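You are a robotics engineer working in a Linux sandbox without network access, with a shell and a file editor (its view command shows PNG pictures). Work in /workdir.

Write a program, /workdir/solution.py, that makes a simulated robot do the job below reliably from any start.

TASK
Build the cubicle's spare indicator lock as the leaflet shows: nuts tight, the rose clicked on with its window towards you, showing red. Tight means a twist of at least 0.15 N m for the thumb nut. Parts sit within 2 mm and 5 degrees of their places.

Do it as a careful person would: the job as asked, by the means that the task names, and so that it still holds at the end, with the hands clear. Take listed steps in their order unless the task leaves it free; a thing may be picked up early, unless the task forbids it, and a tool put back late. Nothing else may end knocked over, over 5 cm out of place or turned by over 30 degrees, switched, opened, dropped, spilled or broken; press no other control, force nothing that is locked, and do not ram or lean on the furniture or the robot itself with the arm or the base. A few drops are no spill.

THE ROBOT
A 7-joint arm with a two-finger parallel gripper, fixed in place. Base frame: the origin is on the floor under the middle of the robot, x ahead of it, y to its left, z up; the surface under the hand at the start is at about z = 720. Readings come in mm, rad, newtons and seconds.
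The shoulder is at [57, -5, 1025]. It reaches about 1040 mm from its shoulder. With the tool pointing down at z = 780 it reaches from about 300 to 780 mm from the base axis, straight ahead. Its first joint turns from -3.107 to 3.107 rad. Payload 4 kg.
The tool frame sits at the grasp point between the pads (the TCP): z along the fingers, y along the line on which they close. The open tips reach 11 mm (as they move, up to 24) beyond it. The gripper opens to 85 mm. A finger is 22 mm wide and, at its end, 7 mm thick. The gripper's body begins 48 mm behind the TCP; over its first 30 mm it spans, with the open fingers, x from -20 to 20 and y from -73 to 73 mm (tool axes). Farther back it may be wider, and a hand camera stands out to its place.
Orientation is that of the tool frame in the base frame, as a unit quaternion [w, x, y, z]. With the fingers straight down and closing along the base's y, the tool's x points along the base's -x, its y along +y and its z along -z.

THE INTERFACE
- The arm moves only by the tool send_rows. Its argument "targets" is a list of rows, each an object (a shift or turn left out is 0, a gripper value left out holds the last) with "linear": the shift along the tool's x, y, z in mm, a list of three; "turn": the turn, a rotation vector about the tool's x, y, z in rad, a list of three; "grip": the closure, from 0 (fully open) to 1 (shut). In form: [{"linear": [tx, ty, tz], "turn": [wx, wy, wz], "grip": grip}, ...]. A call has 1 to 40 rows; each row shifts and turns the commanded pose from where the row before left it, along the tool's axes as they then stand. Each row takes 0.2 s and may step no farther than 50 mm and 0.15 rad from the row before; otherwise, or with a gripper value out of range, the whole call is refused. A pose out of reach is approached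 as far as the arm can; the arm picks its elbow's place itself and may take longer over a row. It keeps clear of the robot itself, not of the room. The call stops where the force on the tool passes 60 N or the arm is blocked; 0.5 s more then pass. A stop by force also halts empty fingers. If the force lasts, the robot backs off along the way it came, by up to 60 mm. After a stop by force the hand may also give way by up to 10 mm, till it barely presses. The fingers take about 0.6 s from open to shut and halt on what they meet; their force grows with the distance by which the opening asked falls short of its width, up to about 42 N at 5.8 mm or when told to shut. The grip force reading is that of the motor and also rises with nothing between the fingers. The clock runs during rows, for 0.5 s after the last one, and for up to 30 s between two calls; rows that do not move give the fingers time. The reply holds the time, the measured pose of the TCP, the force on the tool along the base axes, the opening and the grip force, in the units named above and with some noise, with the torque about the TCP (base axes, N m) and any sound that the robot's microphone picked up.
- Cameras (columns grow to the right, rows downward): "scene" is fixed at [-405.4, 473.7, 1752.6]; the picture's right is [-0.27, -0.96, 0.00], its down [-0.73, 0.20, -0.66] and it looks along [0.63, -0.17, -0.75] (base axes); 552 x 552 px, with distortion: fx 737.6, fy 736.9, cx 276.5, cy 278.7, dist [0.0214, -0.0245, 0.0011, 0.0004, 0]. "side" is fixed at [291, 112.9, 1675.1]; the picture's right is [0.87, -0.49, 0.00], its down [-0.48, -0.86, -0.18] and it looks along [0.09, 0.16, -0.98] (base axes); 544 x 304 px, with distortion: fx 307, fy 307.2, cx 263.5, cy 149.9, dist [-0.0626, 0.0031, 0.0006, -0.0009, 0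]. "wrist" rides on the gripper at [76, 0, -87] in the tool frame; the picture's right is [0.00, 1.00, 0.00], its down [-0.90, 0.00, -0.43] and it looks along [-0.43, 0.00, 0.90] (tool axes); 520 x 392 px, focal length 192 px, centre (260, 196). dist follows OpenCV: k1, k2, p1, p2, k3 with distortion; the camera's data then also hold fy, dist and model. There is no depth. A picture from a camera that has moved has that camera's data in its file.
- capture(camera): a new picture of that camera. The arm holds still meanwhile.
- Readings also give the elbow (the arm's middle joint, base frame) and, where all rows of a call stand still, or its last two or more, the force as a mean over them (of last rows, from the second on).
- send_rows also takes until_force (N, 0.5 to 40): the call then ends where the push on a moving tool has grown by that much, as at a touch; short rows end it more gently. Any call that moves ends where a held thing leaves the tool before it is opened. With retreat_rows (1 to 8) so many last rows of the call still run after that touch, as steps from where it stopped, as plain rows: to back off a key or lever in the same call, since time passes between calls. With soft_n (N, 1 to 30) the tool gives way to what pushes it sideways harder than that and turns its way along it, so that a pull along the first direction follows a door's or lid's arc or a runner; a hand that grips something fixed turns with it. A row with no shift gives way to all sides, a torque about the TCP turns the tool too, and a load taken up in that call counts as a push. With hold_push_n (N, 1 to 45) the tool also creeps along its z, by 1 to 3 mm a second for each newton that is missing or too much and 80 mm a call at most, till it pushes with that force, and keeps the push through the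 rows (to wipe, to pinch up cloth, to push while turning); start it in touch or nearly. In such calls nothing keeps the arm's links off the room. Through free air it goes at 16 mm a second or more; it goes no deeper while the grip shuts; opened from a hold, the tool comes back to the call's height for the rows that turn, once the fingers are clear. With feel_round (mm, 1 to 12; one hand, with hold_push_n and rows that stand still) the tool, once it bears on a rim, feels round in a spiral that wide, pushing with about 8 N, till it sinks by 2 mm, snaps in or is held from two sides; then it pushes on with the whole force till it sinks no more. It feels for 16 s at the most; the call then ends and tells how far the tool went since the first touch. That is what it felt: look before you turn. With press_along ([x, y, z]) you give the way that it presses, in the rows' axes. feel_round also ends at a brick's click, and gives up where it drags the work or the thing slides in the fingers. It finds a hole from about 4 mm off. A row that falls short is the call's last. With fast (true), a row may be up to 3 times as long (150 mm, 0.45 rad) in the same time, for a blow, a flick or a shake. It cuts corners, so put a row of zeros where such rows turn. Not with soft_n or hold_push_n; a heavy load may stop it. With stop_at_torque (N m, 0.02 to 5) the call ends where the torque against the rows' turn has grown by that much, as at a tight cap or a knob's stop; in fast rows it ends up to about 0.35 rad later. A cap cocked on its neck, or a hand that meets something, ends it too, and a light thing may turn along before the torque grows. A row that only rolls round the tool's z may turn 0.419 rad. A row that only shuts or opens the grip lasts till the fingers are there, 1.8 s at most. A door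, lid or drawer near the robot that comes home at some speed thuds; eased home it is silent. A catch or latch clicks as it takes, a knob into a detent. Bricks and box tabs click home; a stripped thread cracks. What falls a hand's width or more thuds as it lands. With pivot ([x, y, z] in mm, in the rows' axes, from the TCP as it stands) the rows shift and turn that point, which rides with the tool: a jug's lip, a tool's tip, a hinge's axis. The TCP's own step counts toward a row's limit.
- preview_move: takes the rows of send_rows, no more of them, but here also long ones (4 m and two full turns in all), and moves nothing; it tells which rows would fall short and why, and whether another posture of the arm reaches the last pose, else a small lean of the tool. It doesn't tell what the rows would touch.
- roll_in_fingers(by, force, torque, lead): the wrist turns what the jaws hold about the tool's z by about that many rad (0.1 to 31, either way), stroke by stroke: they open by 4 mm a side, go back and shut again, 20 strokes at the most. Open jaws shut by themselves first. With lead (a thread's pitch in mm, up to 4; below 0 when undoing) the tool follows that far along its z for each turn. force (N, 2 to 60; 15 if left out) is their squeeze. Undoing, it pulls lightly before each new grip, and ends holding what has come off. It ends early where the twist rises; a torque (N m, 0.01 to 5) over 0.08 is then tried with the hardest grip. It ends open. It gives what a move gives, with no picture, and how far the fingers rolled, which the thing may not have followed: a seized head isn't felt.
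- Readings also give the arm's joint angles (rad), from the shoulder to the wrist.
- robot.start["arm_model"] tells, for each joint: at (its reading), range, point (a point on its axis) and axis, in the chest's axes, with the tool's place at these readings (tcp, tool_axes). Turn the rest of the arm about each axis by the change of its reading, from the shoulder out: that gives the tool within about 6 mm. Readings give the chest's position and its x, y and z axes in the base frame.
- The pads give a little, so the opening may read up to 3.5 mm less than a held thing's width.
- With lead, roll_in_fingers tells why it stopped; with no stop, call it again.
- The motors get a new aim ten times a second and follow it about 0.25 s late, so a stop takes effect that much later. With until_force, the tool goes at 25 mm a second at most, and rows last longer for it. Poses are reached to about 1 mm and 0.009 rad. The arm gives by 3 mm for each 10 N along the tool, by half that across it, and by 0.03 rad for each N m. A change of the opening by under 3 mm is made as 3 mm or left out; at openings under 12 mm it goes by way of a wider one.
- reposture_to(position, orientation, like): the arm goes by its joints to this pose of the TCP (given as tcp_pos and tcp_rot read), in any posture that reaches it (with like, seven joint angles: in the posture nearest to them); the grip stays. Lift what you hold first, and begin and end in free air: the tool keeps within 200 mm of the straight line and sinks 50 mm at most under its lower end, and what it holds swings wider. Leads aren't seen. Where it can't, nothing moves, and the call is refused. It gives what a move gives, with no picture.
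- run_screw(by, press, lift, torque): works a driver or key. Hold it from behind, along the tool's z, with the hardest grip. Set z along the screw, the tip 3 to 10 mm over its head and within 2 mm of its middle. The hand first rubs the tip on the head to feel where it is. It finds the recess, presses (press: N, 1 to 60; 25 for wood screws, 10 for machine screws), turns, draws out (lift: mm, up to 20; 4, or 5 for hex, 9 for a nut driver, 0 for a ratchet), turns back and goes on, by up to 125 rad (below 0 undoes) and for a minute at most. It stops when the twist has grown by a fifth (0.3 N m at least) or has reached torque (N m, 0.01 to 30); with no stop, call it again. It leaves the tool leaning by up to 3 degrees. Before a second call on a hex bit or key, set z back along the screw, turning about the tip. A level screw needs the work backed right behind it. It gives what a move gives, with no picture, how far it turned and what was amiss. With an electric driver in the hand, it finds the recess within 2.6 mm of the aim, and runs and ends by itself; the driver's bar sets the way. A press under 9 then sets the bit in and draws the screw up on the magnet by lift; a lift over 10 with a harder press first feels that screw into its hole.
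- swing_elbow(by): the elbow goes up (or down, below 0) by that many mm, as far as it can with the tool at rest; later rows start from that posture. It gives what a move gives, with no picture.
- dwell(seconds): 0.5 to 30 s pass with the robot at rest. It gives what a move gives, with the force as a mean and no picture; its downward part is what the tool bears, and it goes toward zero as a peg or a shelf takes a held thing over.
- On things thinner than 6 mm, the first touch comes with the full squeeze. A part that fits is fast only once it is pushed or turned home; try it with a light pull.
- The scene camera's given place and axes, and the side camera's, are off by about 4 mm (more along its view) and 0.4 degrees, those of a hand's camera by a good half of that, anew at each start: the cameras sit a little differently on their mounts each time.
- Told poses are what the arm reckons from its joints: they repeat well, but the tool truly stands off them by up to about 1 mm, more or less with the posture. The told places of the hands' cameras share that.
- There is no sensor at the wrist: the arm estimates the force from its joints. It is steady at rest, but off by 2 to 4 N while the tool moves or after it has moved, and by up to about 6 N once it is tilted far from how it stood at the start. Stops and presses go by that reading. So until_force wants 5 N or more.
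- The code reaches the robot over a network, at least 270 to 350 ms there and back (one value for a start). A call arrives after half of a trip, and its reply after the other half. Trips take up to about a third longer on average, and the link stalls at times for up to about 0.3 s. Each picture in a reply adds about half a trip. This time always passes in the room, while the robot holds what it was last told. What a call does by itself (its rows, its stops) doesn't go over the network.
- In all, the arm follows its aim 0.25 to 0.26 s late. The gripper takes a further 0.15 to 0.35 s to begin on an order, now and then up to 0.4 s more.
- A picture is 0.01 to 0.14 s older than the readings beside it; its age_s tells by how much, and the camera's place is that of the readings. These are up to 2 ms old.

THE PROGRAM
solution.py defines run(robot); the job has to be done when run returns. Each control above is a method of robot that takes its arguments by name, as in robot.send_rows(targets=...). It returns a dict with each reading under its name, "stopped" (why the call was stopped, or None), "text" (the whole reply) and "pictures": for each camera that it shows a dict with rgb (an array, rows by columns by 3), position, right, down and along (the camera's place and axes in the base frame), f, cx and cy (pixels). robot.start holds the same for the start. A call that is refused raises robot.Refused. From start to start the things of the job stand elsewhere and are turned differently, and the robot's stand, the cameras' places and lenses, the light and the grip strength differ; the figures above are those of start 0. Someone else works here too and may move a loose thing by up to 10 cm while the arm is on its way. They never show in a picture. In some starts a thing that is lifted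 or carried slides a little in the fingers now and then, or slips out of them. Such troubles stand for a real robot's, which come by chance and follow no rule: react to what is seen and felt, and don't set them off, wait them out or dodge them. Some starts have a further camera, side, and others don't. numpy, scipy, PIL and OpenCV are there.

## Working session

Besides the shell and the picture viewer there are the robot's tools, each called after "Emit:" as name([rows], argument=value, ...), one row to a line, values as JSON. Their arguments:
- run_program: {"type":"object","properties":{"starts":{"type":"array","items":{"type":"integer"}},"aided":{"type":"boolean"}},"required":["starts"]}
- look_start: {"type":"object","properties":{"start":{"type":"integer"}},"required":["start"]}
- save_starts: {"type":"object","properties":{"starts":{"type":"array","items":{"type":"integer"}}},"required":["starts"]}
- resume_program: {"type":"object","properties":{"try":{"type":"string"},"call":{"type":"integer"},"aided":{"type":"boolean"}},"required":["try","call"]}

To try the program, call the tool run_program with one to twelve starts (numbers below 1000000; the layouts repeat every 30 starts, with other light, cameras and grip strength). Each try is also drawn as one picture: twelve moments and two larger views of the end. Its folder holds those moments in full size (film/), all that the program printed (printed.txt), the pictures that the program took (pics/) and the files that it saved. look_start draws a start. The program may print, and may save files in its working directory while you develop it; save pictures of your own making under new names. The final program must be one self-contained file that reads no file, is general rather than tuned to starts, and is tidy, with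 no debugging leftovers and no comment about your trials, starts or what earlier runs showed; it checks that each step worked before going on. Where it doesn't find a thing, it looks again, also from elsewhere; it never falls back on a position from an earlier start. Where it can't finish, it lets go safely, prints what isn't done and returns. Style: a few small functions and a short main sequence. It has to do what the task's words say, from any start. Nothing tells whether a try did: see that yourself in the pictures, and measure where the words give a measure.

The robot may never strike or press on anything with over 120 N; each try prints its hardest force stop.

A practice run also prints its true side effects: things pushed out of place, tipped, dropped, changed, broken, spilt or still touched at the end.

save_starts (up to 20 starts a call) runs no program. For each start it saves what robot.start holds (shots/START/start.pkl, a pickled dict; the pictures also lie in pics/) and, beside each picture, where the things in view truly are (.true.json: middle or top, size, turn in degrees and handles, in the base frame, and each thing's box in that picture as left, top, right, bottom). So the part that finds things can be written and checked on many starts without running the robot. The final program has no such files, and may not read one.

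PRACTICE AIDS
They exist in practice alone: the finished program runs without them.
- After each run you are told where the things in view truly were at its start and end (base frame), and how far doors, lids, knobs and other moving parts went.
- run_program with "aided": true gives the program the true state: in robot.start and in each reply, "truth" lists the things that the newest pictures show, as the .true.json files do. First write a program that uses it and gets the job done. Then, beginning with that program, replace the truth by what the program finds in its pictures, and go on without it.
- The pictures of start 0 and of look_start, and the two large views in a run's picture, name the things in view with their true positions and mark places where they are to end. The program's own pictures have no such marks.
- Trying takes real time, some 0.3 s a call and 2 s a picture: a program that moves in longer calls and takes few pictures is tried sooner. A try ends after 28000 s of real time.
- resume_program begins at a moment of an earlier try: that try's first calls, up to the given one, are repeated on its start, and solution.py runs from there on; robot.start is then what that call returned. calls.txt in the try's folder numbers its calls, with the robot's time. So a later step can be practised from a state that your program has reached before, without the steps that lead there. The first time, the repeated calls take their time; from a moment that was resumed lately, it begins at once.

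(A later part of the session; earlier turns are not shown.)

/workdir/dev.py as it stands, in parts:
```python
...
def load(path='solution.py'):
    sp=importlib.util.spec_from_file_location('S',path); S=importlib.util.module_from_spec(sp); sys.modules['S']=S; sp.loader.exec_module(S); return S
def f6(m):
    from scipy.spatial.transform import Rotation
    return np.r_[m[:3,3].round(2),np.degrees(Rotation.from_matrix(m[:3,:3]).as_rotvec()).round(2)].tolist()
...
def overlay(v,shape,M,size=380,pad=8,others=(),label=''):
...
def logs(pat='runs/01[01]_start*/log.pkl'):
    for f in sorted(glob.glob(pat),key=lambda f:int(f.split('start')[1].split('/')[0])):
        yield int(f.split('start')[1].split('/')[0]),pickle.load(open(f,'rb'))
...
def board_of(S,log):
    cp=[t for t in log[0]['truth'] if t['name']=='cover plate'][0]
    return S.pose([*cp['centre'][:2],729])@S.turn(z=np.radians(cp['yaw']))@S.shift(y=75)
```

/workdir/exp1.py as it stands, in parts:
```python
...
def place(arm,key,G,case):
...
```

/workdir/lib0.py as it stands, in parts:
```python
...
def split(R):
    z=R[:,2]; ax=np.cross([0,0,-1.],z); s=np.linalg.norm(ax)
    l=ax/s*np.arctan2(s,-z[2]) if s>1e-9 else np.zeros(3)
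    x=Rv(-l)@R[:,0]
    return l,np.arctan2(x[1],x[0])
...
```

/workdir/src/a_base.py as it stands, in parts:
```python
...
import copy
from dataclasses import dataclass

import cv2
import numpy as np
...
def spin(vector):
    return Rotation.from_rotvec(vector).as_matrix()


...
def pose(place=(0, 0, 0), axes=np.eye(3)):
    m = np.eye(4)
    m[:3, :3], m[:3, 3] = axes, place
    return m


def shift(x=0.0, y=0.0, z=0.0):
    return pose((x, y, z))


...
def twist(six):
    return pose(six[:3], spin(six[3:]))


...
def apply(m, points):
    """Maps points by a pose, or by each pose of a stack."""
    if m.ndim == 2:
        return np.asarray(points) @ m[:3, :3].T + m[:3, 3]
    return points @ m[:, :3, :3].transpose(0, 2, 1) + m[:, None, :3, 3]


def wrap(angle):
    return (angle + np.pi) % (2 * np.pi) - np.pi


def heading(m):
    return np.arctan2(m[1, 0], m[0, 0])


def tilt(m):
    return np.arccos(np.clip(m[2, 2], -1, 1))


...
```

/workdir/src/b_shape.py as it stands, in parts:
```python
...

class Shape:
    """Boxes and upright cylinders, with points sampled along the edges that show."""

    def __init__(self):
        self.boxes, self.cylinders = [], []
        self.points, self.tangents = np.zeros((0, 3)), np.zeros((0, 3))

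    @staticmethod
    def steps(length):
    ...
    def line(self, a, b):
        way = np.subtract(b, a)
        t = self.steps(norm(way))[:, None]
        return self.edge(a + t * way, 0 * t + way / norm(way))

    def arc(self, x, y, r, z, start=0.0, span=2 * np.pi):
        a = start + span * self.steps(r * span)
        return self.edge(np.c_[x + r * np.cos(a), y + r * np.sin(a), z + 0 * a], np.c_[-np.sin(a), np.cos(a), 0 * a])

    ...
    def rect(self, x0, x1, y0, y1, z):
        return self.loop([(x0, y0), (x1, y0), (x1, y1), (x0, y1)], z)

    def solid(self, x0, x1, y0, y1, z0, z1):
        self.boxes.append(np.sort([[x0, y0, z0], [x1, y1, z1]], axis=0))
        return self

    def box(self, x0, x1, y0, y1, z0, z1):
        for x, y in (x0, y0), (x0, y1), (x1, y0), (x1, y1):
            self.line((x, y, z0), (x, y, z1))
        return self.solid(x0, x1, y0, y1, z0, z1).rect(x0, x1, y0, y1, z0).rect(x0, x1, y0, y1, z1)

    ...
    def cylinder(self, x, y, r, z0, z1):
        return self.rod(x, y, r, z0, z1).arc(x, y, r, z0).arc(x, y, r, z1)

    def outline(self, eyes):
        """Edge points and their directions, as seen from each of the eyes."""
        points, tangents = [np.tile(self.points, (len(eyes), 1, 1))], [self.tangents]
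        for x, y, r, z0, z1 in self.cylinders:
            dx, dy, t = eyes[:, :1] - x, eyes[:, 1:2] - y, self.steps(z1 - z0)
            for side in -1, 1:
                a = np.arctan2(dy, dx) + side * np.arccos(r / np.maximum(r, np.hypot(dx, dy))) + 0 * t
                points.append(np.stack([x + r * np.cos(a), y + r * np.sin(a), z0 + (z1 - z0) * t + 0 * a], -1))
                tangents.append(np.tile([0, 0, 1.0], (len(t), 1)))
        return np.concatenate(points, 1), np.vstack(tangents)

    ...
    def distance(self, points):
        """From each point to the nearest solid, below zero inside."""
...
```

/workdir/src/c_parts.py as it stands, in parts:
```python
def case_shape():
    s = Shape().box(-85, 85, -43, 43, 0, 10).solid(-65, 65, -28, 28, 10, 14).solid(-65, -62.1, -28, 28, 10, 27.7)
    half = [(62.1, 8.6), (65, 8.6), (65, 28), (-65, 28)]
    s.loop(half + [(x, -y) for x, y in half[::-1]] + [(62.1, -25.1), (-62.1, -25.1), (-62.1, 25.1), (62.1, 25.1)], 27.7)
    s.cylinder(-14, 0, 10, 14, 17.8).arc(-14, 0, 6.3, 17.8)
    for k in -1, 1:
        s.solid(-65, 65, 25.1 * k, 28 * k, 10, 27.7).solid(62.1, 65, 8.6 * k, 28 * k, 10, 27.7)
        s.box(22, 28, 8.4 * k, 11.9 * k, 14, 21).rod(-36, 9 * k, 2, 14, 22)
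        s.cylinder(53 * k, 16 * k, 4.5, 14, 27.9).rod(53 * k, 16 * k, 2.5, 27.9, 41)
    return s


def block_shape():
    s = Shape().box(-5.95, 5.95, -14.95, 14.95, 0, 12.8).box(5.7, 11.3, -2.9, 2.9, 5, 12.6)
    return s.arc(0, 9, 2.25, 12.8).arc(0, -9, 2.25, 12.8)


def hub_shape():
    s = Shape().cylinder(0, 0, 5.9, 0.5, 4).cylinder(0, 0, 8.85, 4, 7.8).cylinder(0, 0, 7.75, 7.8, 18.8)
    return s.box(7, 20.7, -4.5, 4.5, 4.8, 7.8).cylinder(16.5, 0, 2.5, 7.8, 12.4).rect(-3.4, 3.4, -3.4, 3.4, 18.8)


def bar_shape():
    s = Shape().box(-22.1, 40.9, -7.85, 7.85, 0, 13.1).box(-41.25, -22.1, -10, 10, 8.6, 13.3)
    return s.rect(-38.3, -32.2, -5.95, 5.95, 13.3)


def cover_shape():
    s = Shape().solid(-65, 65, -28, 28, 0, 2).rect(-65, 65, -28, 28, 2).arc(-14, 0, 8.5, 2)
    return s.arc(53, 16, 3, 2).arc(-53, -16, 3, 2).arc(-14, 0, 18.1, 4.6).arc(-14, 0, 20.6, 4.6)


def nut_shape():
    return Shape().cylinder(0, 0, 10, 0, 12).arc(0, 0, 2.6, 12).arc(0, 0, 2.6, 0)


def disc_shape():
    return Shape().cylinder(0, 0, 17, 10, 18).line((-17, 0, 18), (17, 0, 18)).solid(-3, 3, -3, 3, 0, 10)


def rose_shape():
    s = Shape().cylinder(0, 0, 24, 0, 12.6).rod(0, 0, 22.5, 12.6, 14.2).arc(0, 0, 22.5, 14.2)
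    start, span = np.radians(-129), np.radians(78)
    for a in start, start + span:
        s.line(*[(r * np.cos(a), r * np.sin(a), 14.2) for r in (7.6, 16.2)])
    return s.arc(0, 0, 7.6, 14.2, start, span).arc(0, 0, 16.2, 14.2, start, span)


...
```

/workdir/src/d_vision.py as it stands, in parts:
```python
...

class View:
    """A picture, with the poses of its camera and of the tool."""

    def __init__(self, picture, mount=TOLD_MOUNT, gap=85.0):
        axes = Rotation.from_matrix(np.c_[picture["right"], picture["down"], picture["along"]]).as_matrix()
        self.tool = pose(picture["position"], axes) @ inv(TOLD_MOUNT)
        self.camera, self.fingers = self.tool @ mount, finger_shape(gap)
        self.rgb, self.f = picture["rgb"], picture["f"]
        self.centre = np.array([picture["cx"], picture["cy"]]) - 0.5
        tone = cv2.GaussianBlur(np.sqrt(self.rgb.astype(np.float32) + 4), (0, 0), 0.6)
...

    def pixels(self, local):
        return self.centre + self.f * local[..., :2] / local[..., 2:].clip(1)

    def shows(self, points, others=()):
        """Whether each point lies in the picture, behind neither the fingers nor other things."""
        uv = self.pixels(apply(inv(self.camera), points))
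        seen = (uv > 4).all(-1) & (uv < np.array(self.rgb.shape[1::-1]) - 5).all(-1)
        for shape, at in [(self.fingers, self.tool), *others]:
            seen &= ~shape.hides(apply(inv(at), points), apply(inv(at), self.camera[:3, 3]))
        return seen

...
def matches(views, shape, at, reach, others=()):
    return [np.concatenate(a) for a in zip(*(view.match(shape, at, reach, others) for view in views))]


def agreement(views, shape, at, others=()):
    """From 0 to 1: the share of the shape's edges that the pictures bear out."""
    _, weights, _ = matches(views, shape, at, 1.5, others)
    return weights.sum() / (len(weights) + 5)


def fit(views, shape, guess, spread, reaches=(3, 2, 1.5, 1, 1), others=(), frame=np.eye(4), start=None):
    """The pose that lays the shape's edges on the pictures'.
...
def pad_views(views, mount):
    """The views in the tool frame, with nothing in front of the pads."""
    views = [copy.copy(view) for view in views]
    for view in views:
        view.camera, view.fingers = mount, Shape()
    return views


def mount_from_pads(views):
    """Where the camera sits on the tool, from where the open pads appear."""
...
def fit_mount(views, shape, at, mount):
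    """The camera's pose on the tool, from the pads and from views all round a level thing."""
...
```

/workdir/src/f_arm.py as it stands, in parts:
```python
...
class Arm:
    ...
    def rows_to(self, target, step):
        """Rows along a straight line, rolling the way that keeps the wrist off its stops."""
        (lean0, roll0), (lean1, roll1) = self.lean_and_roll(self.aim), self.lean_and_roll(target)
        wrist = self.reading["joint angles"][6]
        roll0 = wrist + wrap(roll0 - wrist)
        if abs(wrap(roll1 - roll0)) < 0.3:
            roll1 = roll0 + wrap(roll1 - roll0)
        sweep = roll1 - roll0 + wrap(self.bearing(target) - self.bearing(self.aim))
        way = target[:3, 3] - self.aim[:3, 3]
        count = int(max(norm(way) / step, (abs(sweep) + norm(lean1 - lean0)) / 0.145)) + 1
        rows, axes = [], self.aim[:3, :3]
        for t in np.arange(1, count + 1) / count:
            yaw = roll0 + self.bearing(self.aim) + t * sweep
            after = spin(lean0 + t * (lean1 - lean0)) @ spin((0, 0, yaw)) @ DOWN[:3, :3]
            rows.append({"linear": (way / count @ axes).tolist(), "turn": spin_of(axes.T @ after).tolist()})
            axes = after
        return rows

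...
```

```bash
cd /workdir; python - <<'E'
import re
s=open('src/d_vision.py').read()
s=s.replace('''    def pixels(self, local):
        return self.centre + self.f * local[..., :2] / local[..., 2:].clip(1)
''','''    @cached_property
    def hues(self):
        return hues(self.rgb)

    @cached_property
    def layers(self):
        """Maps of the edges in eight directions, then of the colours."""
        (gx, gy), angles = self.slopes, np.arange(8) * np.pi / 8
        total = (gx ** 2 + gy ** 2).sum(-1) + 1e-6
        edges = [((gx * np.cos(a) + gy * np.sin(a)) ** 2).sum(-1) ** 2 / total / (total + 0.25) for a in angles]
        edges = [cv2.GaussianBlur(cv2.dilate(e, np.ones((3, 3))), (0, 0), 0.8) for e in edges]
        return np.array(edges + colours(self.hues), np.float32)

    def pixels(self, local):
        return self.centre + self.f * local[..., :2] / local[..., 2:].clip(1)

    def project(self, points):
        return self.pixels(apply(inv(self.camera), points))
''').replace("uv = self.pixels(apply(inv(self.camera), points))\n        seen","uv = self.project(points)\n        seen")
s=s.replace('''class View:
''','''def hues(rgb):
    """For each pixel, as logarithms: red over green, blue over green, and green."""
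    r, g, b = np.log(cv2.GaussianBlur(rgb.astype(np.float32), (0, 0), 0.8) + 8).transpose(2, 0, 1)
    return np.dstack([r - g, b - g, g])


def colours(hue):
    """How surely each pixel is GREY, BRASS, RED, BLUE and GREEN."""
    def above(value, limit):
        return (0.5 + (value - limit) / 0.14).clip(0, 1)
    r, b = hue[..., 0], hue[..., 1]
    red, blue = above(r, 0.45) * above(b, -0.3), above(b, 0.45)
    brass, green = above(-b, 0.36) * above(r, -0.15), above(-r, 0.22) * (1 - blue)
    return [1 - np.max([brass, red, blue, green], axis=0), brass, red, blue, green]


class View:
''')
open('src/d_vision.py','w').write(s)
s=open('src/a_base.py').read()
s=s.replace("from dataclasses import dataclass\n","from dataclasses import dataclass\nfrom functools import cached_property\n").replace("from scipy.spatial","from scipy.sparse import csr_matrix\nfrom scipy.spatial")
open('src/a_base.py','w').write(s)
s=open('src/b_shape.py').read()
s=s.replace('''        self.boxes, self.cylinders = [], []
''','''        self.boxes, self.cylinders, self.spots = [], [], np.zeros((0, 4))
''').replace('''    def outline(self, eyes):''','''    def paint(self, colour, xs, ys, zs):
        """Notes spots within the shape at which it shows a colour."""
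        self.spots = np.vstack([self.spots, grid(xs, ys, zs, [colour])])
        return self

    @cached_property
    def middle(self):
        return (self.points.min(0) + self.points.max(0)) / 2

    @cached_property
    def radius(self):
        return norm(self.points - self.middle, axis=1).max()

    def outline(self, eyes):''').replace('''class Shape:''','''GREY, BRASS, RED, BLUE, GREEN = range(8, 13)


def grid(*axes):
    return np.stack(np.meshgrid(*axes, indexing="ij"), -1).reshape(-1, len(axes)).astype(float)


class Shape:''')
open('src/b_shape.py','w').write(s)
s=open('src/c_parts.py').read()
s=s.replace('''27.9, 41)
    return s
''','''27.9, 41)
    return s.paint(GREY, (-80, -30, 30, 80), (-38, 0, 38), [9])
''').replace("return s.arc(0, 9, 2.25, 12.8).arc(0, -9, 2.25, 12.8)","s.paint(GREY, (-4, 4), (-13, -4, 4, 13), (2, 11)).paint(GREY, [9], [0], [9])\n    return s.arc(0, 9, 2.25, 12.8).arc(0, -9, 2.25, 12.8)")
s=s.replace("    return s.box(7, 20.7,","    s.paint(BRASS, (-4.5, 4.5), (-4.5, 4.5), (6, 11, 16)).paint(BRASS, (11, 14, 18), (-2.8, 2.8), [6.3])\n    return s.box(7, 20.7,")
s=s.replace("    return s.rect(-38.3, -32.2, -5.95, 5.95, 13.3)","    return s.rect(-38.3, -32.2, -5.95, 5.95, 13.3).paint(GREY, (-27, -15, 0, 20, 38), (-6, 6), (9, 12))")
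s=s.replace(".arc(-14, 0, 8.5, 2)\n",".arc(-14, 0, 8.5, 2)\n    s.paint(GREY, (-61, -30, 0, 30, 61), (-24, 24), [1])\n")
s=s.replace("    return Shape().cylinder(0, 0, 10, 0, 12).arc(0, 0, 2.6, 12).arc(0, 0, 2.6, 0)","    s = Shape().cylinder(0, 0, 10, 0, 12).arc(0, 0, 2.6, 12).arc(0, 0, 2.6, 0)\n    return s.paint(BRASS, (-5.5, 5.5), (-5.5, 5.5), (2, 6, 10))")
s=s.replace("    return Shape().cylinder(0, 0, 17, 10, 18).line((-17, 0, 18), (17, 0, 18)).solid(-3, 3, -3, 3, 0, 10)","    s = Shape().cylinder(0, 0, 17, 10, 18).line((-17, 0, 18), (17, 0, 18)).box(-3, 3, -3, 3, 0, 10)\n    return s.paint(RED, (-10, 0, 10), (-10, -4), [17]).paint(BLUE, (-10, 0, 10), (4, 10), [17])")
s=s.replace(".arc(0, 0, 22.5, 14.2)\n",".arc(0, 0, 22.5, 14.2)\n    s.paint(GREY, (-15, 15), (-15, 0, 15), (3, 12))\n")
open('src/c_parts.py','w').write(s)
E
cat > src/e_search.py <<'E'
# ---------------------------------------------------------------- searching pictures for shapes

def even_turns(count):
    """Orientations spread evenly over all there are."""
    s = np.arange(count) + 0.5
    a, b, r = 2 * np.pi * s / np.sqrt(2), 2 * np.pi * s / 1.533751168755204, s / count
    halves = np.sqrt(r) * [np.sin(a), np.cos(a)], np.sqrt(1 - r) * [np.sin(b), np.cos(b)]
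    return Rotation.from_quat(np.vstack(halves).T).as_matrix()


UPRIGHT, ANYHOW = spin(np.outer(np.arange(90) * np.pi / 45, (0, 0, 1))), even_turns(4000)
LEVEL, LOOSE = [5, 5, 2, 0.01, 0.01, 0.2], [5, 5, 5, 0.3, 0.3, 0.3]


def sums(view, layer, uv, seen, steps):
    """For each pose and each step across the picture: the sum of the layers under the pose's points."""
    _, height, width = view.layers.shape
    cells = (layer * height + uv[..., 1].round()) * width + uv[..., 0].round()
    cells, columns = np.unique(cells[seen].astype(int), return_inverse=True)
    counts = csr_matrix((np.ones(len(columns), np.float32), (np.nonzero(seen)[0], columns)), (len(uv), len(cells)))
    return counts @ view.layers.take(cells[:, None] + steps.round().astype(int) @ (1, width), mode="clip")


def colour_sums(view, shape, poses, others, steps):
    spots = apply(poses, shape.spots[:, :3])
    seen = view.shows(spots, others)
    return sums(view, shape.spots[:, 3], view.project(spots), seen, steps), seen.sum(1, keepdims=True)


def likeness(views, shape, at, others=()):
    """How well the pictures bear out the shape's edges and colours at this pose, from 0 to 1."""
    hits, count = np.sum([colour_sums(view, shape, at[None], others, np.zeros((1, 2))) for view in views], axis=0)
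    return agreement(views, shape, at, others) * float(hits.sum() / max(1, count.sum()))


def rough_poses(views, shape, place, turns, others, keep):
    """The likeliest of these orientations, each with the shape's middle moved to the best spot near place."""
    poses = np.tile(np.eye(4), (len(turns), 1, 1))
    poses[:, :3, :3], poses[:, :3, 3] = turns, place - turns @ shape.middle
    reach = np.arange(-(6 + shape.radius // 8 * 2), 7 + shape.radius // 8 * 2, 2)
    moves, totals = grid(reach, reach, (-9, -4.5, 0, 4.5)), [0, 1, 0, 1]
    for view in views:
        steps = view.project(place + moves) - view.project(place)
        _, uv, normals, seen = view.outline(shape, poses, others, every=len(shape.points) // 70 + 1)
        layer = np.round(np.arctan2(normals[..., 1], normals[..., 0]) * 8 / np.pi) % 8
        new = sums(view, layer, uv, seen, steps), seen.sum(1, keepdims=True), *colour_sums(view, shape, poses, others, steps)
        totals = [a + b for a, b in zip(totals, new)]
    score, found = totals[0] / totals[1] * totals[2] / totals[3], []
    for i in np.argsort(-score.max(1)):
        if all(np.trace(at[:3, :3].T @ turns[i]) < 2.8 for at in found):
            found.append(shift(*moves[score[i].argmax()]) @ poses[i])
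            if len(found) == keep:
                break
    return found


def search(views, shape, place, upright, others=()):
    """The best pose with the shape's middle near place, and its likeness."""
    views = [view for view in views if view.shows(place[None], others).all()]
    if not views:
        return pose(place), 0
    turns, spread, keep = (UPRIGHT, LEVEL, 4) if upright else (ANYHOW, LOOSE, 14)
    found = [fit(views, shape, at, spread, others=others, frame=pose(shape.middle))
             for at in rough_poses(views, shape, place, turns, others, keep)]
    return max(((at, likeness(views, shape, at, others)) for at in found), key=lambda pair: pair[1])
E
cat > mk.sh <<'E'
#!/bin/bash
cd /workdir; out=$1; shift; for f in src/[a-z]_*.py "$@"; do cat $f; echo; echo; done | cat -s | awk 'BEGIN{b=0} /^$/{b++;next} {if(b>0){print ""; if($0 ~ /^(def |class |@|# ---)/ && prev !~ /^# ---/ || ($0 ~ /^[A-Z]/ && prev ~ /^ /)) print ""} b=0; print; prev=$0}' > $out
E
chmod +x mk.sh; ./mk.sh lib.py
cat > t7.py <<'E'
from dev import *
import time
S=load('lib.py'); np.set_printoptions(precision=1,suppress=True,linewidth=200)
SH={'click block':S.block_shape(),'crank hub':S.hub_shape(),'sliding latch bar':S.bar_shape(),'cover plate':S.cover_shape(),'thumb nut':S.nut_shape(),'red and blue indicator disc':S.disc_shape(),'window rose':S.rose_shape()}
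M={}
for s,log in logs():
    B=board_of(S,log); cal=[S.View(r['pic']) for r in log if r['tag']=='cal']
    m0=S.mount_from_pads(cal); m1=S.mount_from_pads([S.View(log[0]['pic'])]); c,m=S.fit_mount(cal,SH['cover plate'],B@S.shift(0,-75,8),m0); M[s]=m
    print(s,np.array(f6(S.inv(S.TOLD_MOUNT)@m1)[:3]),np.array(f6(S.inv(S.TOLD_MOUNT)@m0)[:3]),np.array(f6(S.inv(S.TOLD_MOUNT)@m)),'cover',np.array(f6(S.inv(B@S.shift(0,-75,8))@c)),round(S.agreement(cal,SH['cover plate'],c),2),end=' ')
    vs=[S.View(r['pic'],m) for r in log if r['tag']=='case']; c=S.fit(vs,S.CASE,B@S.shift(0,50,0),S.LEVEL); print('case',np.array(f6(S.inv(B@S.shift(0,50,0))@c)),round(S.agreement(vs,S.CASE,c),2))
pickle.dump(M,open('mounts.pkl','wb'))
E
time python t7.py
```

```text
0 [-4.6 -0.7 -3.9] [-4.6 -0.8 -3.8] [-4.7 -2.  -3.4 -0.7 -0.2 -0.3] cover [ 0.6 -0.2 -1.3  0.  -0.4  0.1] 0.14 case [-0.  -0.1 -0.4 -0.8  0.9  0.5] 0.25
1 [ 3.6 -2.6 -3.8] [ 3.6 -2.6 -4.2] [ 4.  -4.5 -2.4 -0.8 -0.2  0.1] cover [-0.   0.1 -1.5  0.1 -0.2 -0.3] 0.21 case [-0.1  0.5 -1.6  1.   0.1 -0.3] 0.27
2 [-4.2 -0.8 -3.3] [-4.2 -0.7 -3.6] [-4.5 -2.2 -1.8 -0.5  0.5  0.7] cover [-0.8 -0.  -2.7 -0.1  0.2 -0.3] 0.3 case [-0.1 -0.1 -2.2 -0.7  0.9 -0.4] 0.42
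3 [-0.1  2.8 -0.9] [-0.1  2.9 -0.9] [ 0.6  2.9 -1.1 -0.1 -0.3  0.2] cover [-1.4 -0.3 -0.3  0.1 -0.  -0. ] 0.68 case [-1.3 -0.2 -0.7 -0.  -0.2  0.1] 0.66
4 [-0.7 -1.7 -5.9] [-0.7 -1.6 -6.2] [ 0.3 -3.2 -4.1 -0.6 -0.   0.9] cover [-0.2  0.  -1.6  0.1 -0.1 -0.8] 0.3 case [ 0.   0.2 -0.5  0.7 -0.3 -0.5] 0.37
6 [-3.1  0.1 -3.1] [-3.2  0.1 -3.1] [-2.5  0.6 -3.3  0.2 -0.3  0.1] cover [ 0.3 -1.  -0.6 -0.2  0.1 -0.1] 0.77 case [ 0.3 -0.8 -0.8 -0.2  0.  -0.1] 0.72
8 [ 0.3  0.4 -1.3] [ 0.4  0.5 -1.4] [ 0.6  1.1 -1.7  0.3 -0.1  0.1] cover [ 1.9 -1.4 -0.9 -0.1  0.1 -0.5] 0.65 case [-0.1 -0.4 -0.2 -0.2 -1.   0.8] 0.3
11 [ 1.  -1.4 -2.6] [ 1.  -1.3 -2.8] [ 0.9 -1.2 -2.9  0.   0.1  0.1] cover [ 0.1  0.9 -0.5  0.3 -0.   0.1] 0.65 case [ 0.1  0.8 -1.  -0.1  0.1 -0. ] 0.58
12 [-1.6 -1.4 -4. ] [-1.6 -1.3 -4.1] [-1.5 -1.6 -4.  -0.1  0.   0.1] cover [-0.8 -0.5 -0.9 -0.  -0.1 -0. ] 0.72 case [-0.8 -0.6 -1.3 -0.1 -0.  -0. ] 0.63
17 [-3.1 -1.8 -2.9] [-4.5 -2.4 -6.9] [-4.7 -5.8 -2.8 -1.4  0.7  0.8] cover [-0.8  0.3 -0.6  0.1  0.1 -0.8] 0.3 case [ 0.4  0.6 -0.7 -0.4  0.8 -0.4] 0.45
19 [-3.7  1.8  3.2] [-5.   0.1 -7. ] [-5.1 -0.3 -6.1 -0.   0.3  0.5] cover [-0.4 -0.9 -2.  -0.1  0.2 -0.2] 0.27 case [-0.  -0.9 -1.5 -1.  -0.4 -0.1] 0.36
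20 [-3.8  3.4 -0.5] [-0.5 -0.3 -3.8] [-0.5  2.  -5.4  0.  -0.3  0.3] cover [ 1.1  0.8 -0.5  0.1  0.1 -0.4] 0.69 case [ 0.9  1.1 -1.  -0.   0.1 -0.2] 0.63
24 [ 0.3 -1.4 -4.7] [ 0.2 -1.3 -5.1] [ 0.3 -4.2 -2.1 -1.3  0.6  1. ] cover [-0.9 -0.1  0.   0.   0.3 -0.9] 0.36 case [ 0.4  0.2  0.8 -0.2  0.5 -0.5] 0.5
26 [2.8 1.1 6.1] [2.9 1.2 6.1] [ 2.2  3.6  3.2  1.1 -0.1 -0.7] cover [ 1.1 -0.9 -1.4 -0.3 -0.1  0.7] 0.64 case [ 0.2 -0.6  0.2  0.5  0.6  0.2] 0.44
real	0m19.262s
user	0m19.252s
sys	0m0.184s
```

```bash
cd /workdir; cat > t8.py <<'E'
from dev import *
from scipy.spatial.transform import Rotation
S=load('lib.py'); np.set_printoptions(precision=2,suppress=True,linewidth=200)
M=pickle.load(open('mounts.pkl','rb')); ims=[]
for s,log in logs():
    o=[]
    for r in log[9:14]:
        v=S.View(r['pic']); w,x,y,z=r['reading']['tcp_rot']; t=S.pose(r['reading']['tcp_pos'],Rotation.from_quat([x,y,z,w]).as_matrix())
        o.append(f6(S.inv(t)@v.tool))
    print(s,np.mean(o,0),np.std(o,0),r['pic']['f'],r['pic']['cx'],r['pic']['cy'],r['pic']['rgb'].shape,[k for k in r['pic'] if k in('dist','fy')])
    if s in(0,1):
        B=board_of(S,log); cal=[S.View(r['pic']) for r in log if r['tag']=='cal']; sh=S.cover_shape()
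        c,m=S.fit_mount(cal,sh,B@S.shift(0,-75,8),S.mount_from_pads(cal))
        ims+=[overlay(v,sh,c,300) for v in cal]
cv2.imwrite('v/a.png',grid(ims,5))
E
python t8.py
```

```text
0 [-0.13 -0.05  0.27  0.02 -0.03  0.06] [1.19 0.83 0.12 0.11 0.08 0.09] 192.2 260.0 196.0 (392, 520, 3) []
1 [ 0.04 -0.42 -0.01 -0.01 -0.02 -0.07] [1.08 0.99 0.38 0.06 0.08 0.1 ] 192.2 260.0 196.0 (392, 520, 3) []
2 [-0.1   0.59  0.35 -0.02 -0.04  0.01] [0.93 0.57 0.08 0.05 0.1  0.06] 192.2 260.0 196.0 (392, 520, 3) []
3 [ 0.1   0.22  0.01  0.04 -0.06  0.01] [0.97 0.72 0.25 0.06 0.03 0.16] 192.2 260.0 196.0 (392, 520, 3) []
4 [-0.06 -0.45  0.07  0.01 -0.01 -0.01] [1.2  0.63 0.18 0.08 0.04 0.09] 192.2 260.0 196.0 (392, 520, 3) []
6 [-0.18 -0.15 -0.16  0.07 -0.02 -0.01] [0.78 1.03 0.37 0.1  0.16 0.05] 192.2 260.0 196.0 (392, 520, 3) []
8 [-0.25 -0.45  0.04 -0.05 -0.02 -0.03] [0.74 0.64 0.32 0.06 0.05 0.14] 192.2 260.0 196.0 (392, 520, 3) []
11 [-0.16  0.2   0.17  0.02  0.02 -0.12] [0.63 1.08 0.18 0.04 0.06 0.09] 192.2 260.0 196.0 (392, 520, 3) []
12 [ 0.54 -0.08  0.   -0.02  0.   -0.04] [0.91 1.   0.27 0.05 0.06 0.08] 192.2 260.0 196.0 (392, 520, 3) []
17 [-0.45  0.5   0.43  0.02 -0.03  0.06] [0.6  1.   0.21 0.04 0.06 0.06] 192.2 260.0 196.0 (392, 520, 3) []
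19 [ 0.32 -0.18  0.05 -0.04 -0.01 -0.01] [0.65 1.05 0.21 0.04 0.06 0.09] 192.2 260.0 196.0 (392, 520, 3) []
20 [-0.59 -0.44  0.11 -0.05 -0.02  0.02] [0.6  0.86 0.33 0.09 0.1  0.1 ] 192.2 260.0 196.0 (392, 520, 3) []
24 [-0.2   0.43 -0.11  0.05 -0.01  0.01] [0.54 0.43 0.21 0.07 0.03 0.1 ] 192.2 260.0 196.0 (392, 520, 3) []
26 [ 0.24 -0.47 -0.09 -0.04 -0.02  0.  ] [0.63 0.73 0.09 0.05 0.03 0.08] 192.2 260.0 196.0 (392, 520, 3) []
```

View /workdir/v/a.png

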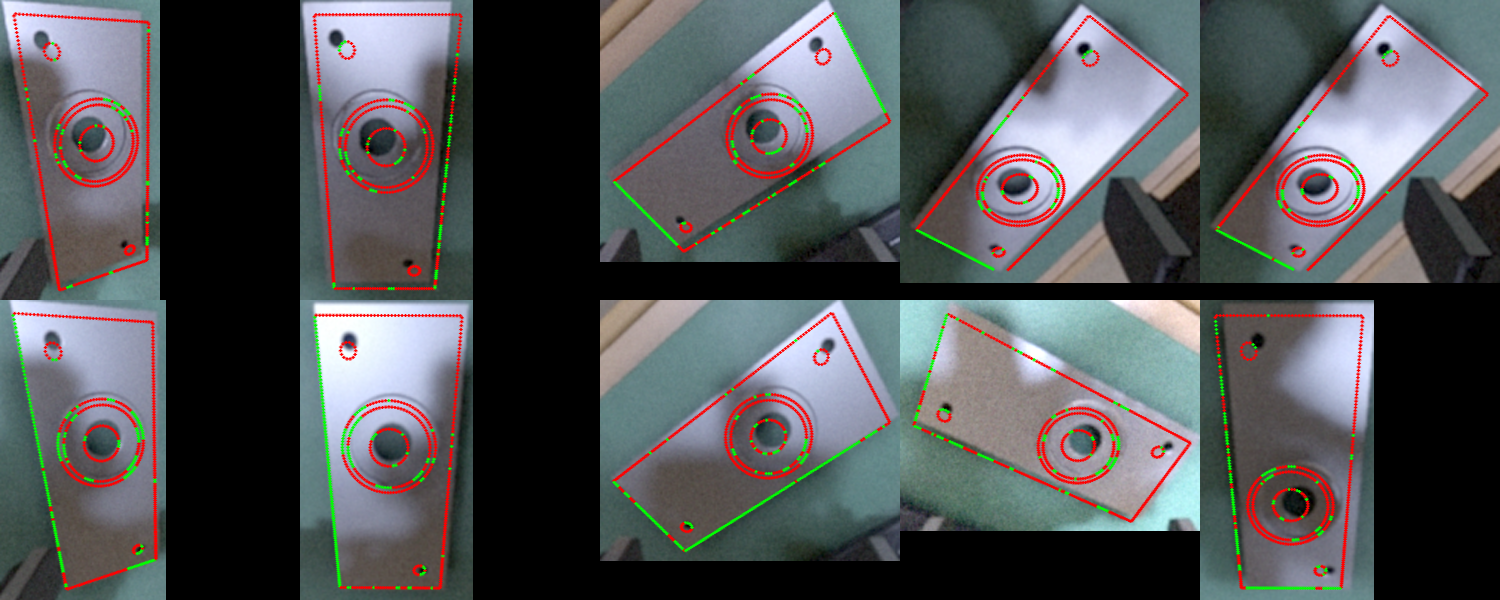

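```bash
cd /workdir; cat > t8.py <<'E'
from dev import *
from scipy.spatial.transform import Rotation
S=load('lib.py'); np.set_printoptions(precision=1,suppress=True,linewidth=200); inv=S.inv
def fm(views, shape, at, mount,reaches,pw,total):
    stiffness = 1 / np.array([50, 50, 50, 0.005, 0.005, 1, 3, 3, 4, 0.005, 0.005, 0.005]) ** 2
    for reach in reaches:
        for view in views: view.camera = view.tool @ mount
        offsets, weights, rates = S.matches(S.pad_views(views, mount), S.PADS, np.eye(4), reach)
        pads = offsets, weights*pw, rates * np.repeat([0, 1], 6)
        offsets, weights, rates = (np.concatenate(a) for a in zip(pads, S.matches(views, shape, at, reach)))
        weights=weights/reach**2
        step = np.linalg.solve(rates.T @ (weights[:, None] * rates) + np.diag(stiffness), rates.T @ (weights * offsets) - stiffness * total)
        at, mount, total = at @ S.twist(step[:6]), mount @ S.twist(step[6:]), total + step
    return at, mount,total
sh=S.cover_shape(); M={}
for s,log in logs():
    if s==0:
        for r in log[8:16]: print(r['reading']['joint angles'],r['reading']['tcp_rot'],r['reading']['text'][-150:].replace('\n','|'))
    B=board_of(S,log); cal=[S.View(r['pic']) for r in log if r['tag']=='cal']; C=B@S.shift(0,-75,8)
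    c,m,t=fm(cal,sh,C,S.TOLD_MOUNT,(8,8,6,6,4,4,3,2,1.5,1,1),0,np.zeros(12))
    print(s,np.array(f6(inv(S.TOLD_MOUNT)@m)),round(S.agreement(cal,sh,c),2),round(S.agreement(S.pad_views(cal,m),S.PADS,np.eye(4)),2),np.array(f6(inv(C)@c))[:3],end=' || ')
    c,m,t=fm(cal,sh,c,m,(2,2,1.5,1.5,1,1,1),1,t); M[s]=m
    print(np.array(f6(inv(S.TOLD_MOUNT)@m)),round(S.agreement(cal,sh,c),2),round(S.agreement(S.pad_views(cal,m),S.PADS,np.eye(4)),2),np.array(f6(inv(C)@c))[:3],end=' ')
    vs=[S.View(r['pic'],m) for r in log if r['tag']=='case']; c=S.fit(vs,S.CASE,B@S.shift(0,50,0),S.LEVEL); print('case',np.array(f6(S.inv(B@S.shift(0,50,0))@c)),round(S.agreement(vs,S.CASE,c),2))
pickle.dump(M,open('mounts.pkl','wb'))
E
python t8.py
```

```text
[0.768, 0.916, -0.799, 1.433, 0.7, 1.089, 0.654] [0.002, 0.384, 0.923, -0.001] allow a turn about the tool's z of: [4.887, -2.618]|chest position: [0.0, 0.0, 1024.8]|chest axes: [[1.0, 0.0, 0.0], [0.0, 1.0, 0.0], [0.0, 0.0, 1.0]]
[0.216, 0.731, -0.688, 2.339, 2.288, 0.503, -0.545] [0.095, 0.372, 0.895, 0.23] allow a turn about the tool's z of: [3.142, -4.363]|chest position: [0.0, 0.0, 1024.8]|chest axes: [[1.0, 0.0, 0.0], [0.0, 1.0, 0.0], [0.0, 0.0, 1.0]]
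[1.192, 0.747, 0.691, 1.871, 2.471, -0.768, -0.918] [0.001, 0.383, 0.924, 0.0] allow a turn about the tool's z of: [2.618, -4.363]|chest position: [0.0, 0.0, 1024.8]|chest axes: [[1.0, 0.0, 0.0], [0.0, 1.0, 0.0], [0.0, 0.0, 1.0]]
[1.049, 0.728, 0.436, 1.775, 2.707, -0.735, -0.23] [-0.001, -0.076, 0.997, 0.001] allow a turn about the tool's z of: [3.316, -3.491]|chest position: [0.0, 0.0, 1024.8]|chest axes: [[1.0, 0.0, 0.0], [0.0, 1.0, 0.0], [0.0, 0.0, 1.0]]
[1.527, 1.571, 1.868, 1.782, 1.637, -1.864, -3.06] [0.001, 0.996, -0.091, -0.002] s allow a turn about the tool's z of: [0.0, -6.109]|chest position: [0.0, 0.0, 1024.8]|chest axes: [[1.0, 0.0, 0.0], [0.0, 1.0, 0.0], [0.0, 0.0, 1.0]]
[1.527, 1.571, 1.868, 1.782, 1.637, -1.864, -3.06] [0.001, 0.996, -0.091, -0.002] s allow a turn about the tool's z of: [0.0, -6.109]|chest position: [0.0, 0.0, 1024.8]|chest axes: [[1.0, 0.0, 0.0], [0.0, 1.0, 0.0], [0.0, 0.0, 1.0]]
[1.527, 1.571, 1.868, 1.782, 1.637, -1.864, -3.06] [0.001, 0.996, -0.091, -0.002] s allow a turn about the tool's z of: [0.0, -6.109]|chest position: [0.0, 0.0, 1024.8]|chest axes: [[1.0, 0.0, 0.0], [0.0, 1.0, 0.0], [0.0, 0.0, 1.0]]
[1.316, 1.395, 1.637, 1.384, 1.733, -1.667, -0.7] [0.0, 0.38, 0.925, -0.001]  allow a turn about the tool's z of: [2.269, -3.84]|chest position: [0.0, 0.0, 1024.8]|chest axes: [[1.0, 0.0, 0.0], [0.0, 1.0, 0.0], [0.0, 0.0, 1.0]]
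0 [-0.4  3.6 -2.  -0.1 -0.5  0. ] 0.6 0.32 [ 0.5 -0.5 -0.4] || [-1.3  2.5 -1.9 -0.5 -0.2  0.3] 0.59 0.6 [ 0.4 -0.5 -0.5] case [ 0.4 -0.1 -0.5  1.2 -0.5 -0.1] 0.37
1 [ 1.1 -0.9  2.6 -0.1 -0.1 -0.1] 0.55 0.54 [ 0.1 -1.4 -0.4] || [ 1.1 -0.9  2.8 -0.  -0.1 -0.1] 0.55 0.58 [ 0.1 -1.3 -0.6] case [ 0.2 -1.1 -1.  -0.3 -0.1  0.1] 0.46
2 [-1.4  0.2  3.  -0.2 -0.1 -0.2] 0.65 0.62 [-1.3  0.  -0.9] || [-1.7  0.3  3.1 -0.1  0.  -0.1] 0.65 0.77 [-1.3  0.  -1. ] case [-1.1  0.  -1.6 -0.1 -0.1  0.2] 0.66
3 [ 0.7  2.9 -1.4 -0.1 -0.3  0.1] 0.68 0.68 [-1.4 -0.3 -0. ] || [ 0.5  2.8 -1.1 -0.1 -0.3  0.1] 0.68 0.74 [-1.4 -0.3 -0.3] case [-1.3 -0.2 -0.7 -0.  -0.2  0.1] 0.66
4 [ 1.8 -0.2  0.3 -0.1 -0.1 -0.2] 0.69 0.76 [ 0.8  0.1 -0.1] || [ 1.7 -0.5  0.4 -0.2 -0.1 -0.2] 0.69 0.8 [ 0.8  0.1 -0.1] case [ 0.5 -0.  -0.4  0.1 -0.2  0.2] 0.64
6 [-2.2  0.8 -3.4  0.3 -0.4  0.2] 0.77 0.87 [ 0.2 -1.  -0.4] || [-2.5  0.6 -3.3  0.2 -0.3  0.1] 0.77 0.92 [ 0.3 -1.  -0.6] case [ 0.3 -0.8 -0.8 -0.2  0.  -0.1] 0.71
8 [ 0.8  1.3 -1.9  0.3 -0.3  0.7] 0.68 0.16 [ 1.9 -1.4 -0.8] || [ 0.9  1.1 -1.8  0.3 -0.2  0.1] 0.66 0.87 [ 1.9 -1.4 -0.9] case [-0.  -0.4 -0.2 -0.2 -0.9  0.7] 0.3
11 [ 0.9 -1.3 -3.2 -0.   0.1  0.1] 0.65 0.71 [ 0.   0.9 -0.3] || [ 0.9 -1.2 -2.9  0.   0.1  0.1] 0.65 0.74 [ 0.1  0.9 -0.5] case [ 0.1  0.8 -1.  -0.1  0.1 -0. ] 0.58
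12 [-1.4 -1.5 -3.8 -0.1 -0.   0.1] 0.72 0.79 [-0.8 -0.5 -1. ] || [-1.4 -1.6 -4.  -0.1  0.   0.1] 0.72 0.8 [-0.8 -0.5 -0.9] case [-0.8 -0.6 -1.3 -0.1 -0.  -0. ] 0.63
17 [-1.4 -0.7 -0.5  0.  -0.3  0.6] 0.54 0.25 [-0.3  0.9 -0.8] || [-1.1 -0.6 -0.2  0.1 -0.4  0.1] 0.53 0.66 [-0.3  1.  -0.9] case [-0.4  0.8 -1.5 -0.1  0.1 -0.5] 0.6
19 [-1.7  1.9 -1.1  0.1 -0.3 -0.2] 0.68 0.68 [ 0.2 -0.9 -0.3] || [-2.   1.7 -0.8  0.1 -0.2 -0.1] 0.68 0.77 [ 0.2 -0.9 -0.5] case [ 0.1 -0.8 -0.7 -0.   0.1  0.3] 0.6
20 [-0.6  2.3 -5.6  0.1 -0.3  0.6] 0.7 0.41 [ 1.1  0.8 -0.3] || [-0.6  2.  -5.4  0.  -0.2  0.3] 0.69 0.83 [ 1.1  0.8 -0.5] case [ 0.9  1.1 -1.  -0.   0.1 -0.2] 0.63
24 [ 2.4 -0.4  1.6 -0.1  0.2 -0.5] 0.78 0.32 [-0.3  0.5 -0.7] || [ 2.1 -0.6  1.5 -0.2  0.2 -0.1] 0.77 0.91 [-0.4  0.5 -0.6] case [-0.2  0.3 -0.7 -0.   0.1  0.3] 0.71
26 [ 1.6  1.3  2.5  0.2 -0.1  0.1] 0.73 0.64 [ 1.1 -1.1 -1.1] || [ 1.5  0.8  2.3 -0.1 -0.   0.1] 0.73 0.8 [ 1.1 -1.1 -0.9] case [ 0.8 -1.  -0.8  0.2 -0.8  0. ] 0.58
```

```bash
cd /workdir; cat >> src/e_search.py <<'E'


def likely_places(views, board, shape, known):
    """The spots on and around the board that show most of the shape's colours, best first."""
    us, vs = np.arange(-402, 403, 3), np.arange(-162, 136, 3)
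    cells = grid(us, vs, [5])
    points, beside = apply(board, cells), (abs(cells[:, :2]) > (286, 131)).any(1)
    total, count = np.zeros(len(cells)), np.full(len(cells), 0.01)
    for view in views:
        seen = view.shows(points)
        x, y = view.project(points[seen]).round().astype(int).T
        match = np.max([view.layers[colour, y, x] for colour in np.unique(shape.spots[:, 3]).astype(int)], axis=0)
        if shape.spots[0, 3] == GREY and beside[seen].any():
            hue = view.hues[y, x][beside[seen]]
            match[beside[seen]] *= (abs(hue - np.median(hue, axis=0)) @ (4, 4, 0.5) - 0.6).clip(0, 1)
        total[seen] += match
        count[seen] += 1
    for other, at in known:
        total[other.distance(apply(inv(at), points + (0, 0, 3))) < 7] *= 0.1
    share = cv2.GaussianBlur((total / count).reshape(len(us), -1), (0, 0), shape.radius / 8).ravel()
    while share.max() > 0.05:
        best = points[share.argmax()]
        share[norm(points - best, axis=1) < 0.7 * shape.radius + 5] = 0
        yield best + (0, 0, shape.middle[2] - 5)
E
./mk.sh lib.py
cat > t9.py <<'E'
from dev import *
import time,itertools,sys
S=load('lib.py'); np.set_printoptions(precision=1,suppress=True,linewidth=200); inv=S.inv; norm=S.norm
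SH={'case':S.CASE,'cover plate':S.cover_shape(),'sliding latch bar':S.bar_shape(),'window rose':S.rose_shape(),'red and blue indicator disc':S.disc_shape(),'crank hub':S.hub_shape(),'thumb nut':S.nut_shape(),'click block':S.block_shape()}
M=pickle.load(open('mounts.pkl','rb')); sel=[int(a) for a in sys.argv[1:]]
for s,log in logs():
    if sel and s not in sel: continue
    B=board_of(S,log); views=[S.View(r['pic'],M[s]) for r in log if r['tag']=='sv']; known=[]; print('start',s)
    for name,sh in SH.items():
        t0=time.time(); T=[t for t in log[0]['truth'] if t['name']==name] or [dict(centre=(B@S.shift(0,50,21))[:3,3],tilt=0,yaw=np.degrees(S.heading(B)))]; out=[]; res=[]
        for p in itertools.islice(S.likely_places(views,B,sh,known),3):
            t=min(T,key=lambda t:norm(p-t['centre'])); d=norm(p-t['centre'])
            a,l=S.search(views,sh,p,True,known[:1]); o=f"d{d:.0f} U{l:.2f}"; 
            if sh.radius<40 :
                a2,l2=S.search(views,sh,p,False,known[:1]); o+=f" A{l2:.2f} T{np.degrees(S.tilt(a2)):.0f}"
                if l2>l+.04: a,l=a2,l2
            if d<15: o='*'+o+f" [T{t['tilt']} e{norm(S.apply(a,sh.middle)-t['centre']):.0f} y{np.degrees(S.wrap(S.heading(a)-np.radians(t['yaw']))):.0f}]"
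            out.append(o); res.append((l,a))
        res.sort(key=lambda r:-r[0]); known+=[(sh,a) for l,a in res[:len(T)]]
        print('  ',name.split()[-1].ljust(5),f'{time.time()-t0:.0f}s',' | '.join(out))
E
time python t9.py 3 11
```

```text
start 3
   case  11s *d7 U0.51 [T0 e8 y0] | d128 U0.15 | d73 U0.14
   plate 4s *d9 U0.53 [T0 e2 y0] | d49 U0.31 | d245 U0.15
   bar   2s d284 U0.21 | d209 U0.28 | d304 U0.27
   rose  19s *d6 U0.57 A0.59 T0 [T0 e2 y1] | d266 U0.09 A0.36 T101 | d337 U0.20 A0.49 T55
   disc  13s *d1 U0.69 A0.71 T2 [T0 e2 y-0] | d19 U0.15 A0.66 T8 | d18 U0.21 A0.52 T9
   hub   22s d345 U0.23 A0.32 T34 | d132 U0.25 A0.32 T137 | d132 U0.23 A0.33 T131
   nut   11s *d2 U0.52 A0.54 T178 [T0 e2 y-127] | d132 U0.35 A0.47 T34 | d138 U0.20 A0.35 T57
   block 16s d195 U0.22 A0.42 T74 | d114 U0.28 A0.60 T125 | d194 U0.17 A0.43 T109
start 11
   case  10s *d7 U0.50 [T0 e8 y0] | d125 U0.20 | d73 U0.23
   plate 3s *d9 U0.63 [T0 e1 y0] | d49 U0.41 | d61 U0.15
   bar   2s d340 U0.17 | d212 U0.26 | *d8 U0.54 [T0 e2 y-0]
   rose  19s *d9 U0.54 A0.59 T179 [T0 e2 y-74] | d362 U0.22 A0.50 T55 | d287 U0.20 A0.60 T122
   disc  21s *d1 U0.65 A0.65 T1 [T0 e1 y0] | d19 U0.14 A0.30 T55 | d19 U0.14 A0.30 T37
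   hub   14s d477 U0.25 A0.37 T32 | d530 U0.23 A0.39 T32 | *d6 U0.30 A0.44 T98 [T96 e2 y-9]
   nut   13s *d1 U0.71 A0.73 T178 [T0 e2 y61] | *d3 U0.56 A0.64 T172 [T0 e2 y-154] | d16 U0.50 A0.64 T8
   block 20s d383 U0.16 A0.36 T53 | d374 U0.17 A0.33 T57 | d366 U0.17 A0.25 T116
real	3m20.996s
user	2m42.873s
sys	0m38.184s
```

```bash
cd /workdir; cat > t10.py <<'E'
from dev import *
import sys
S=load('lib.py'); M=pickle.load(open('mounts.pkl','rb')); sel=[int(a) for a in sys.argv[1:]]; ims=[]
for s,log in logs():
    if sel and s not in sel: continue
    board=board_of(S,log); views=[S.View(r['pic'],M[s]) for r in log if r['tag']=='sv']
    us, vs = np.arange(-402, 403, 3), np.arange(-162, 136, 3)
    cells = S.grid(us, vs, [5]); points, beside = S.apply(board, cells), (abs(cells[:, :2]) > (286, 131)).any(1)
    tot=np.zeros((len(cells),3)); rgb=tot.copy(); cnt=np.full(len(cells),.01)
    for view in views:
        seen = view.shows(points); x, y = view.project(points[seen]).round().astype(int).T
        m=np.stack([view.layers[8,y,x],view.layers[9,y,x],view.layers[10:12,y,x].max(0)],1)
        hue = view.hues[y, x][beside[seen]]; m[beside[seen],0] *= (abs(hue - np.median(hue, axis=0)) @ (4, 4, 0.5) - 0.6).clip(0, 1)
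        tot[seen]+=m; cnt[seen]+=1; rgb[seen]+=view.rgb[y,x,::-1]
    for a in (rgb/cnt[:,None],255*tot/cnt[:,None]): ims.append(cv2.resize(a.reshape(len(us),-1,3).transpose(1,0,2)[::-1].astype(np.uint8),None,fx=1.4,fy=1.4))
cv2.imwrite('v/a.png',grid(ims,4))
E
python t10.py
```

```text
(no output)
```

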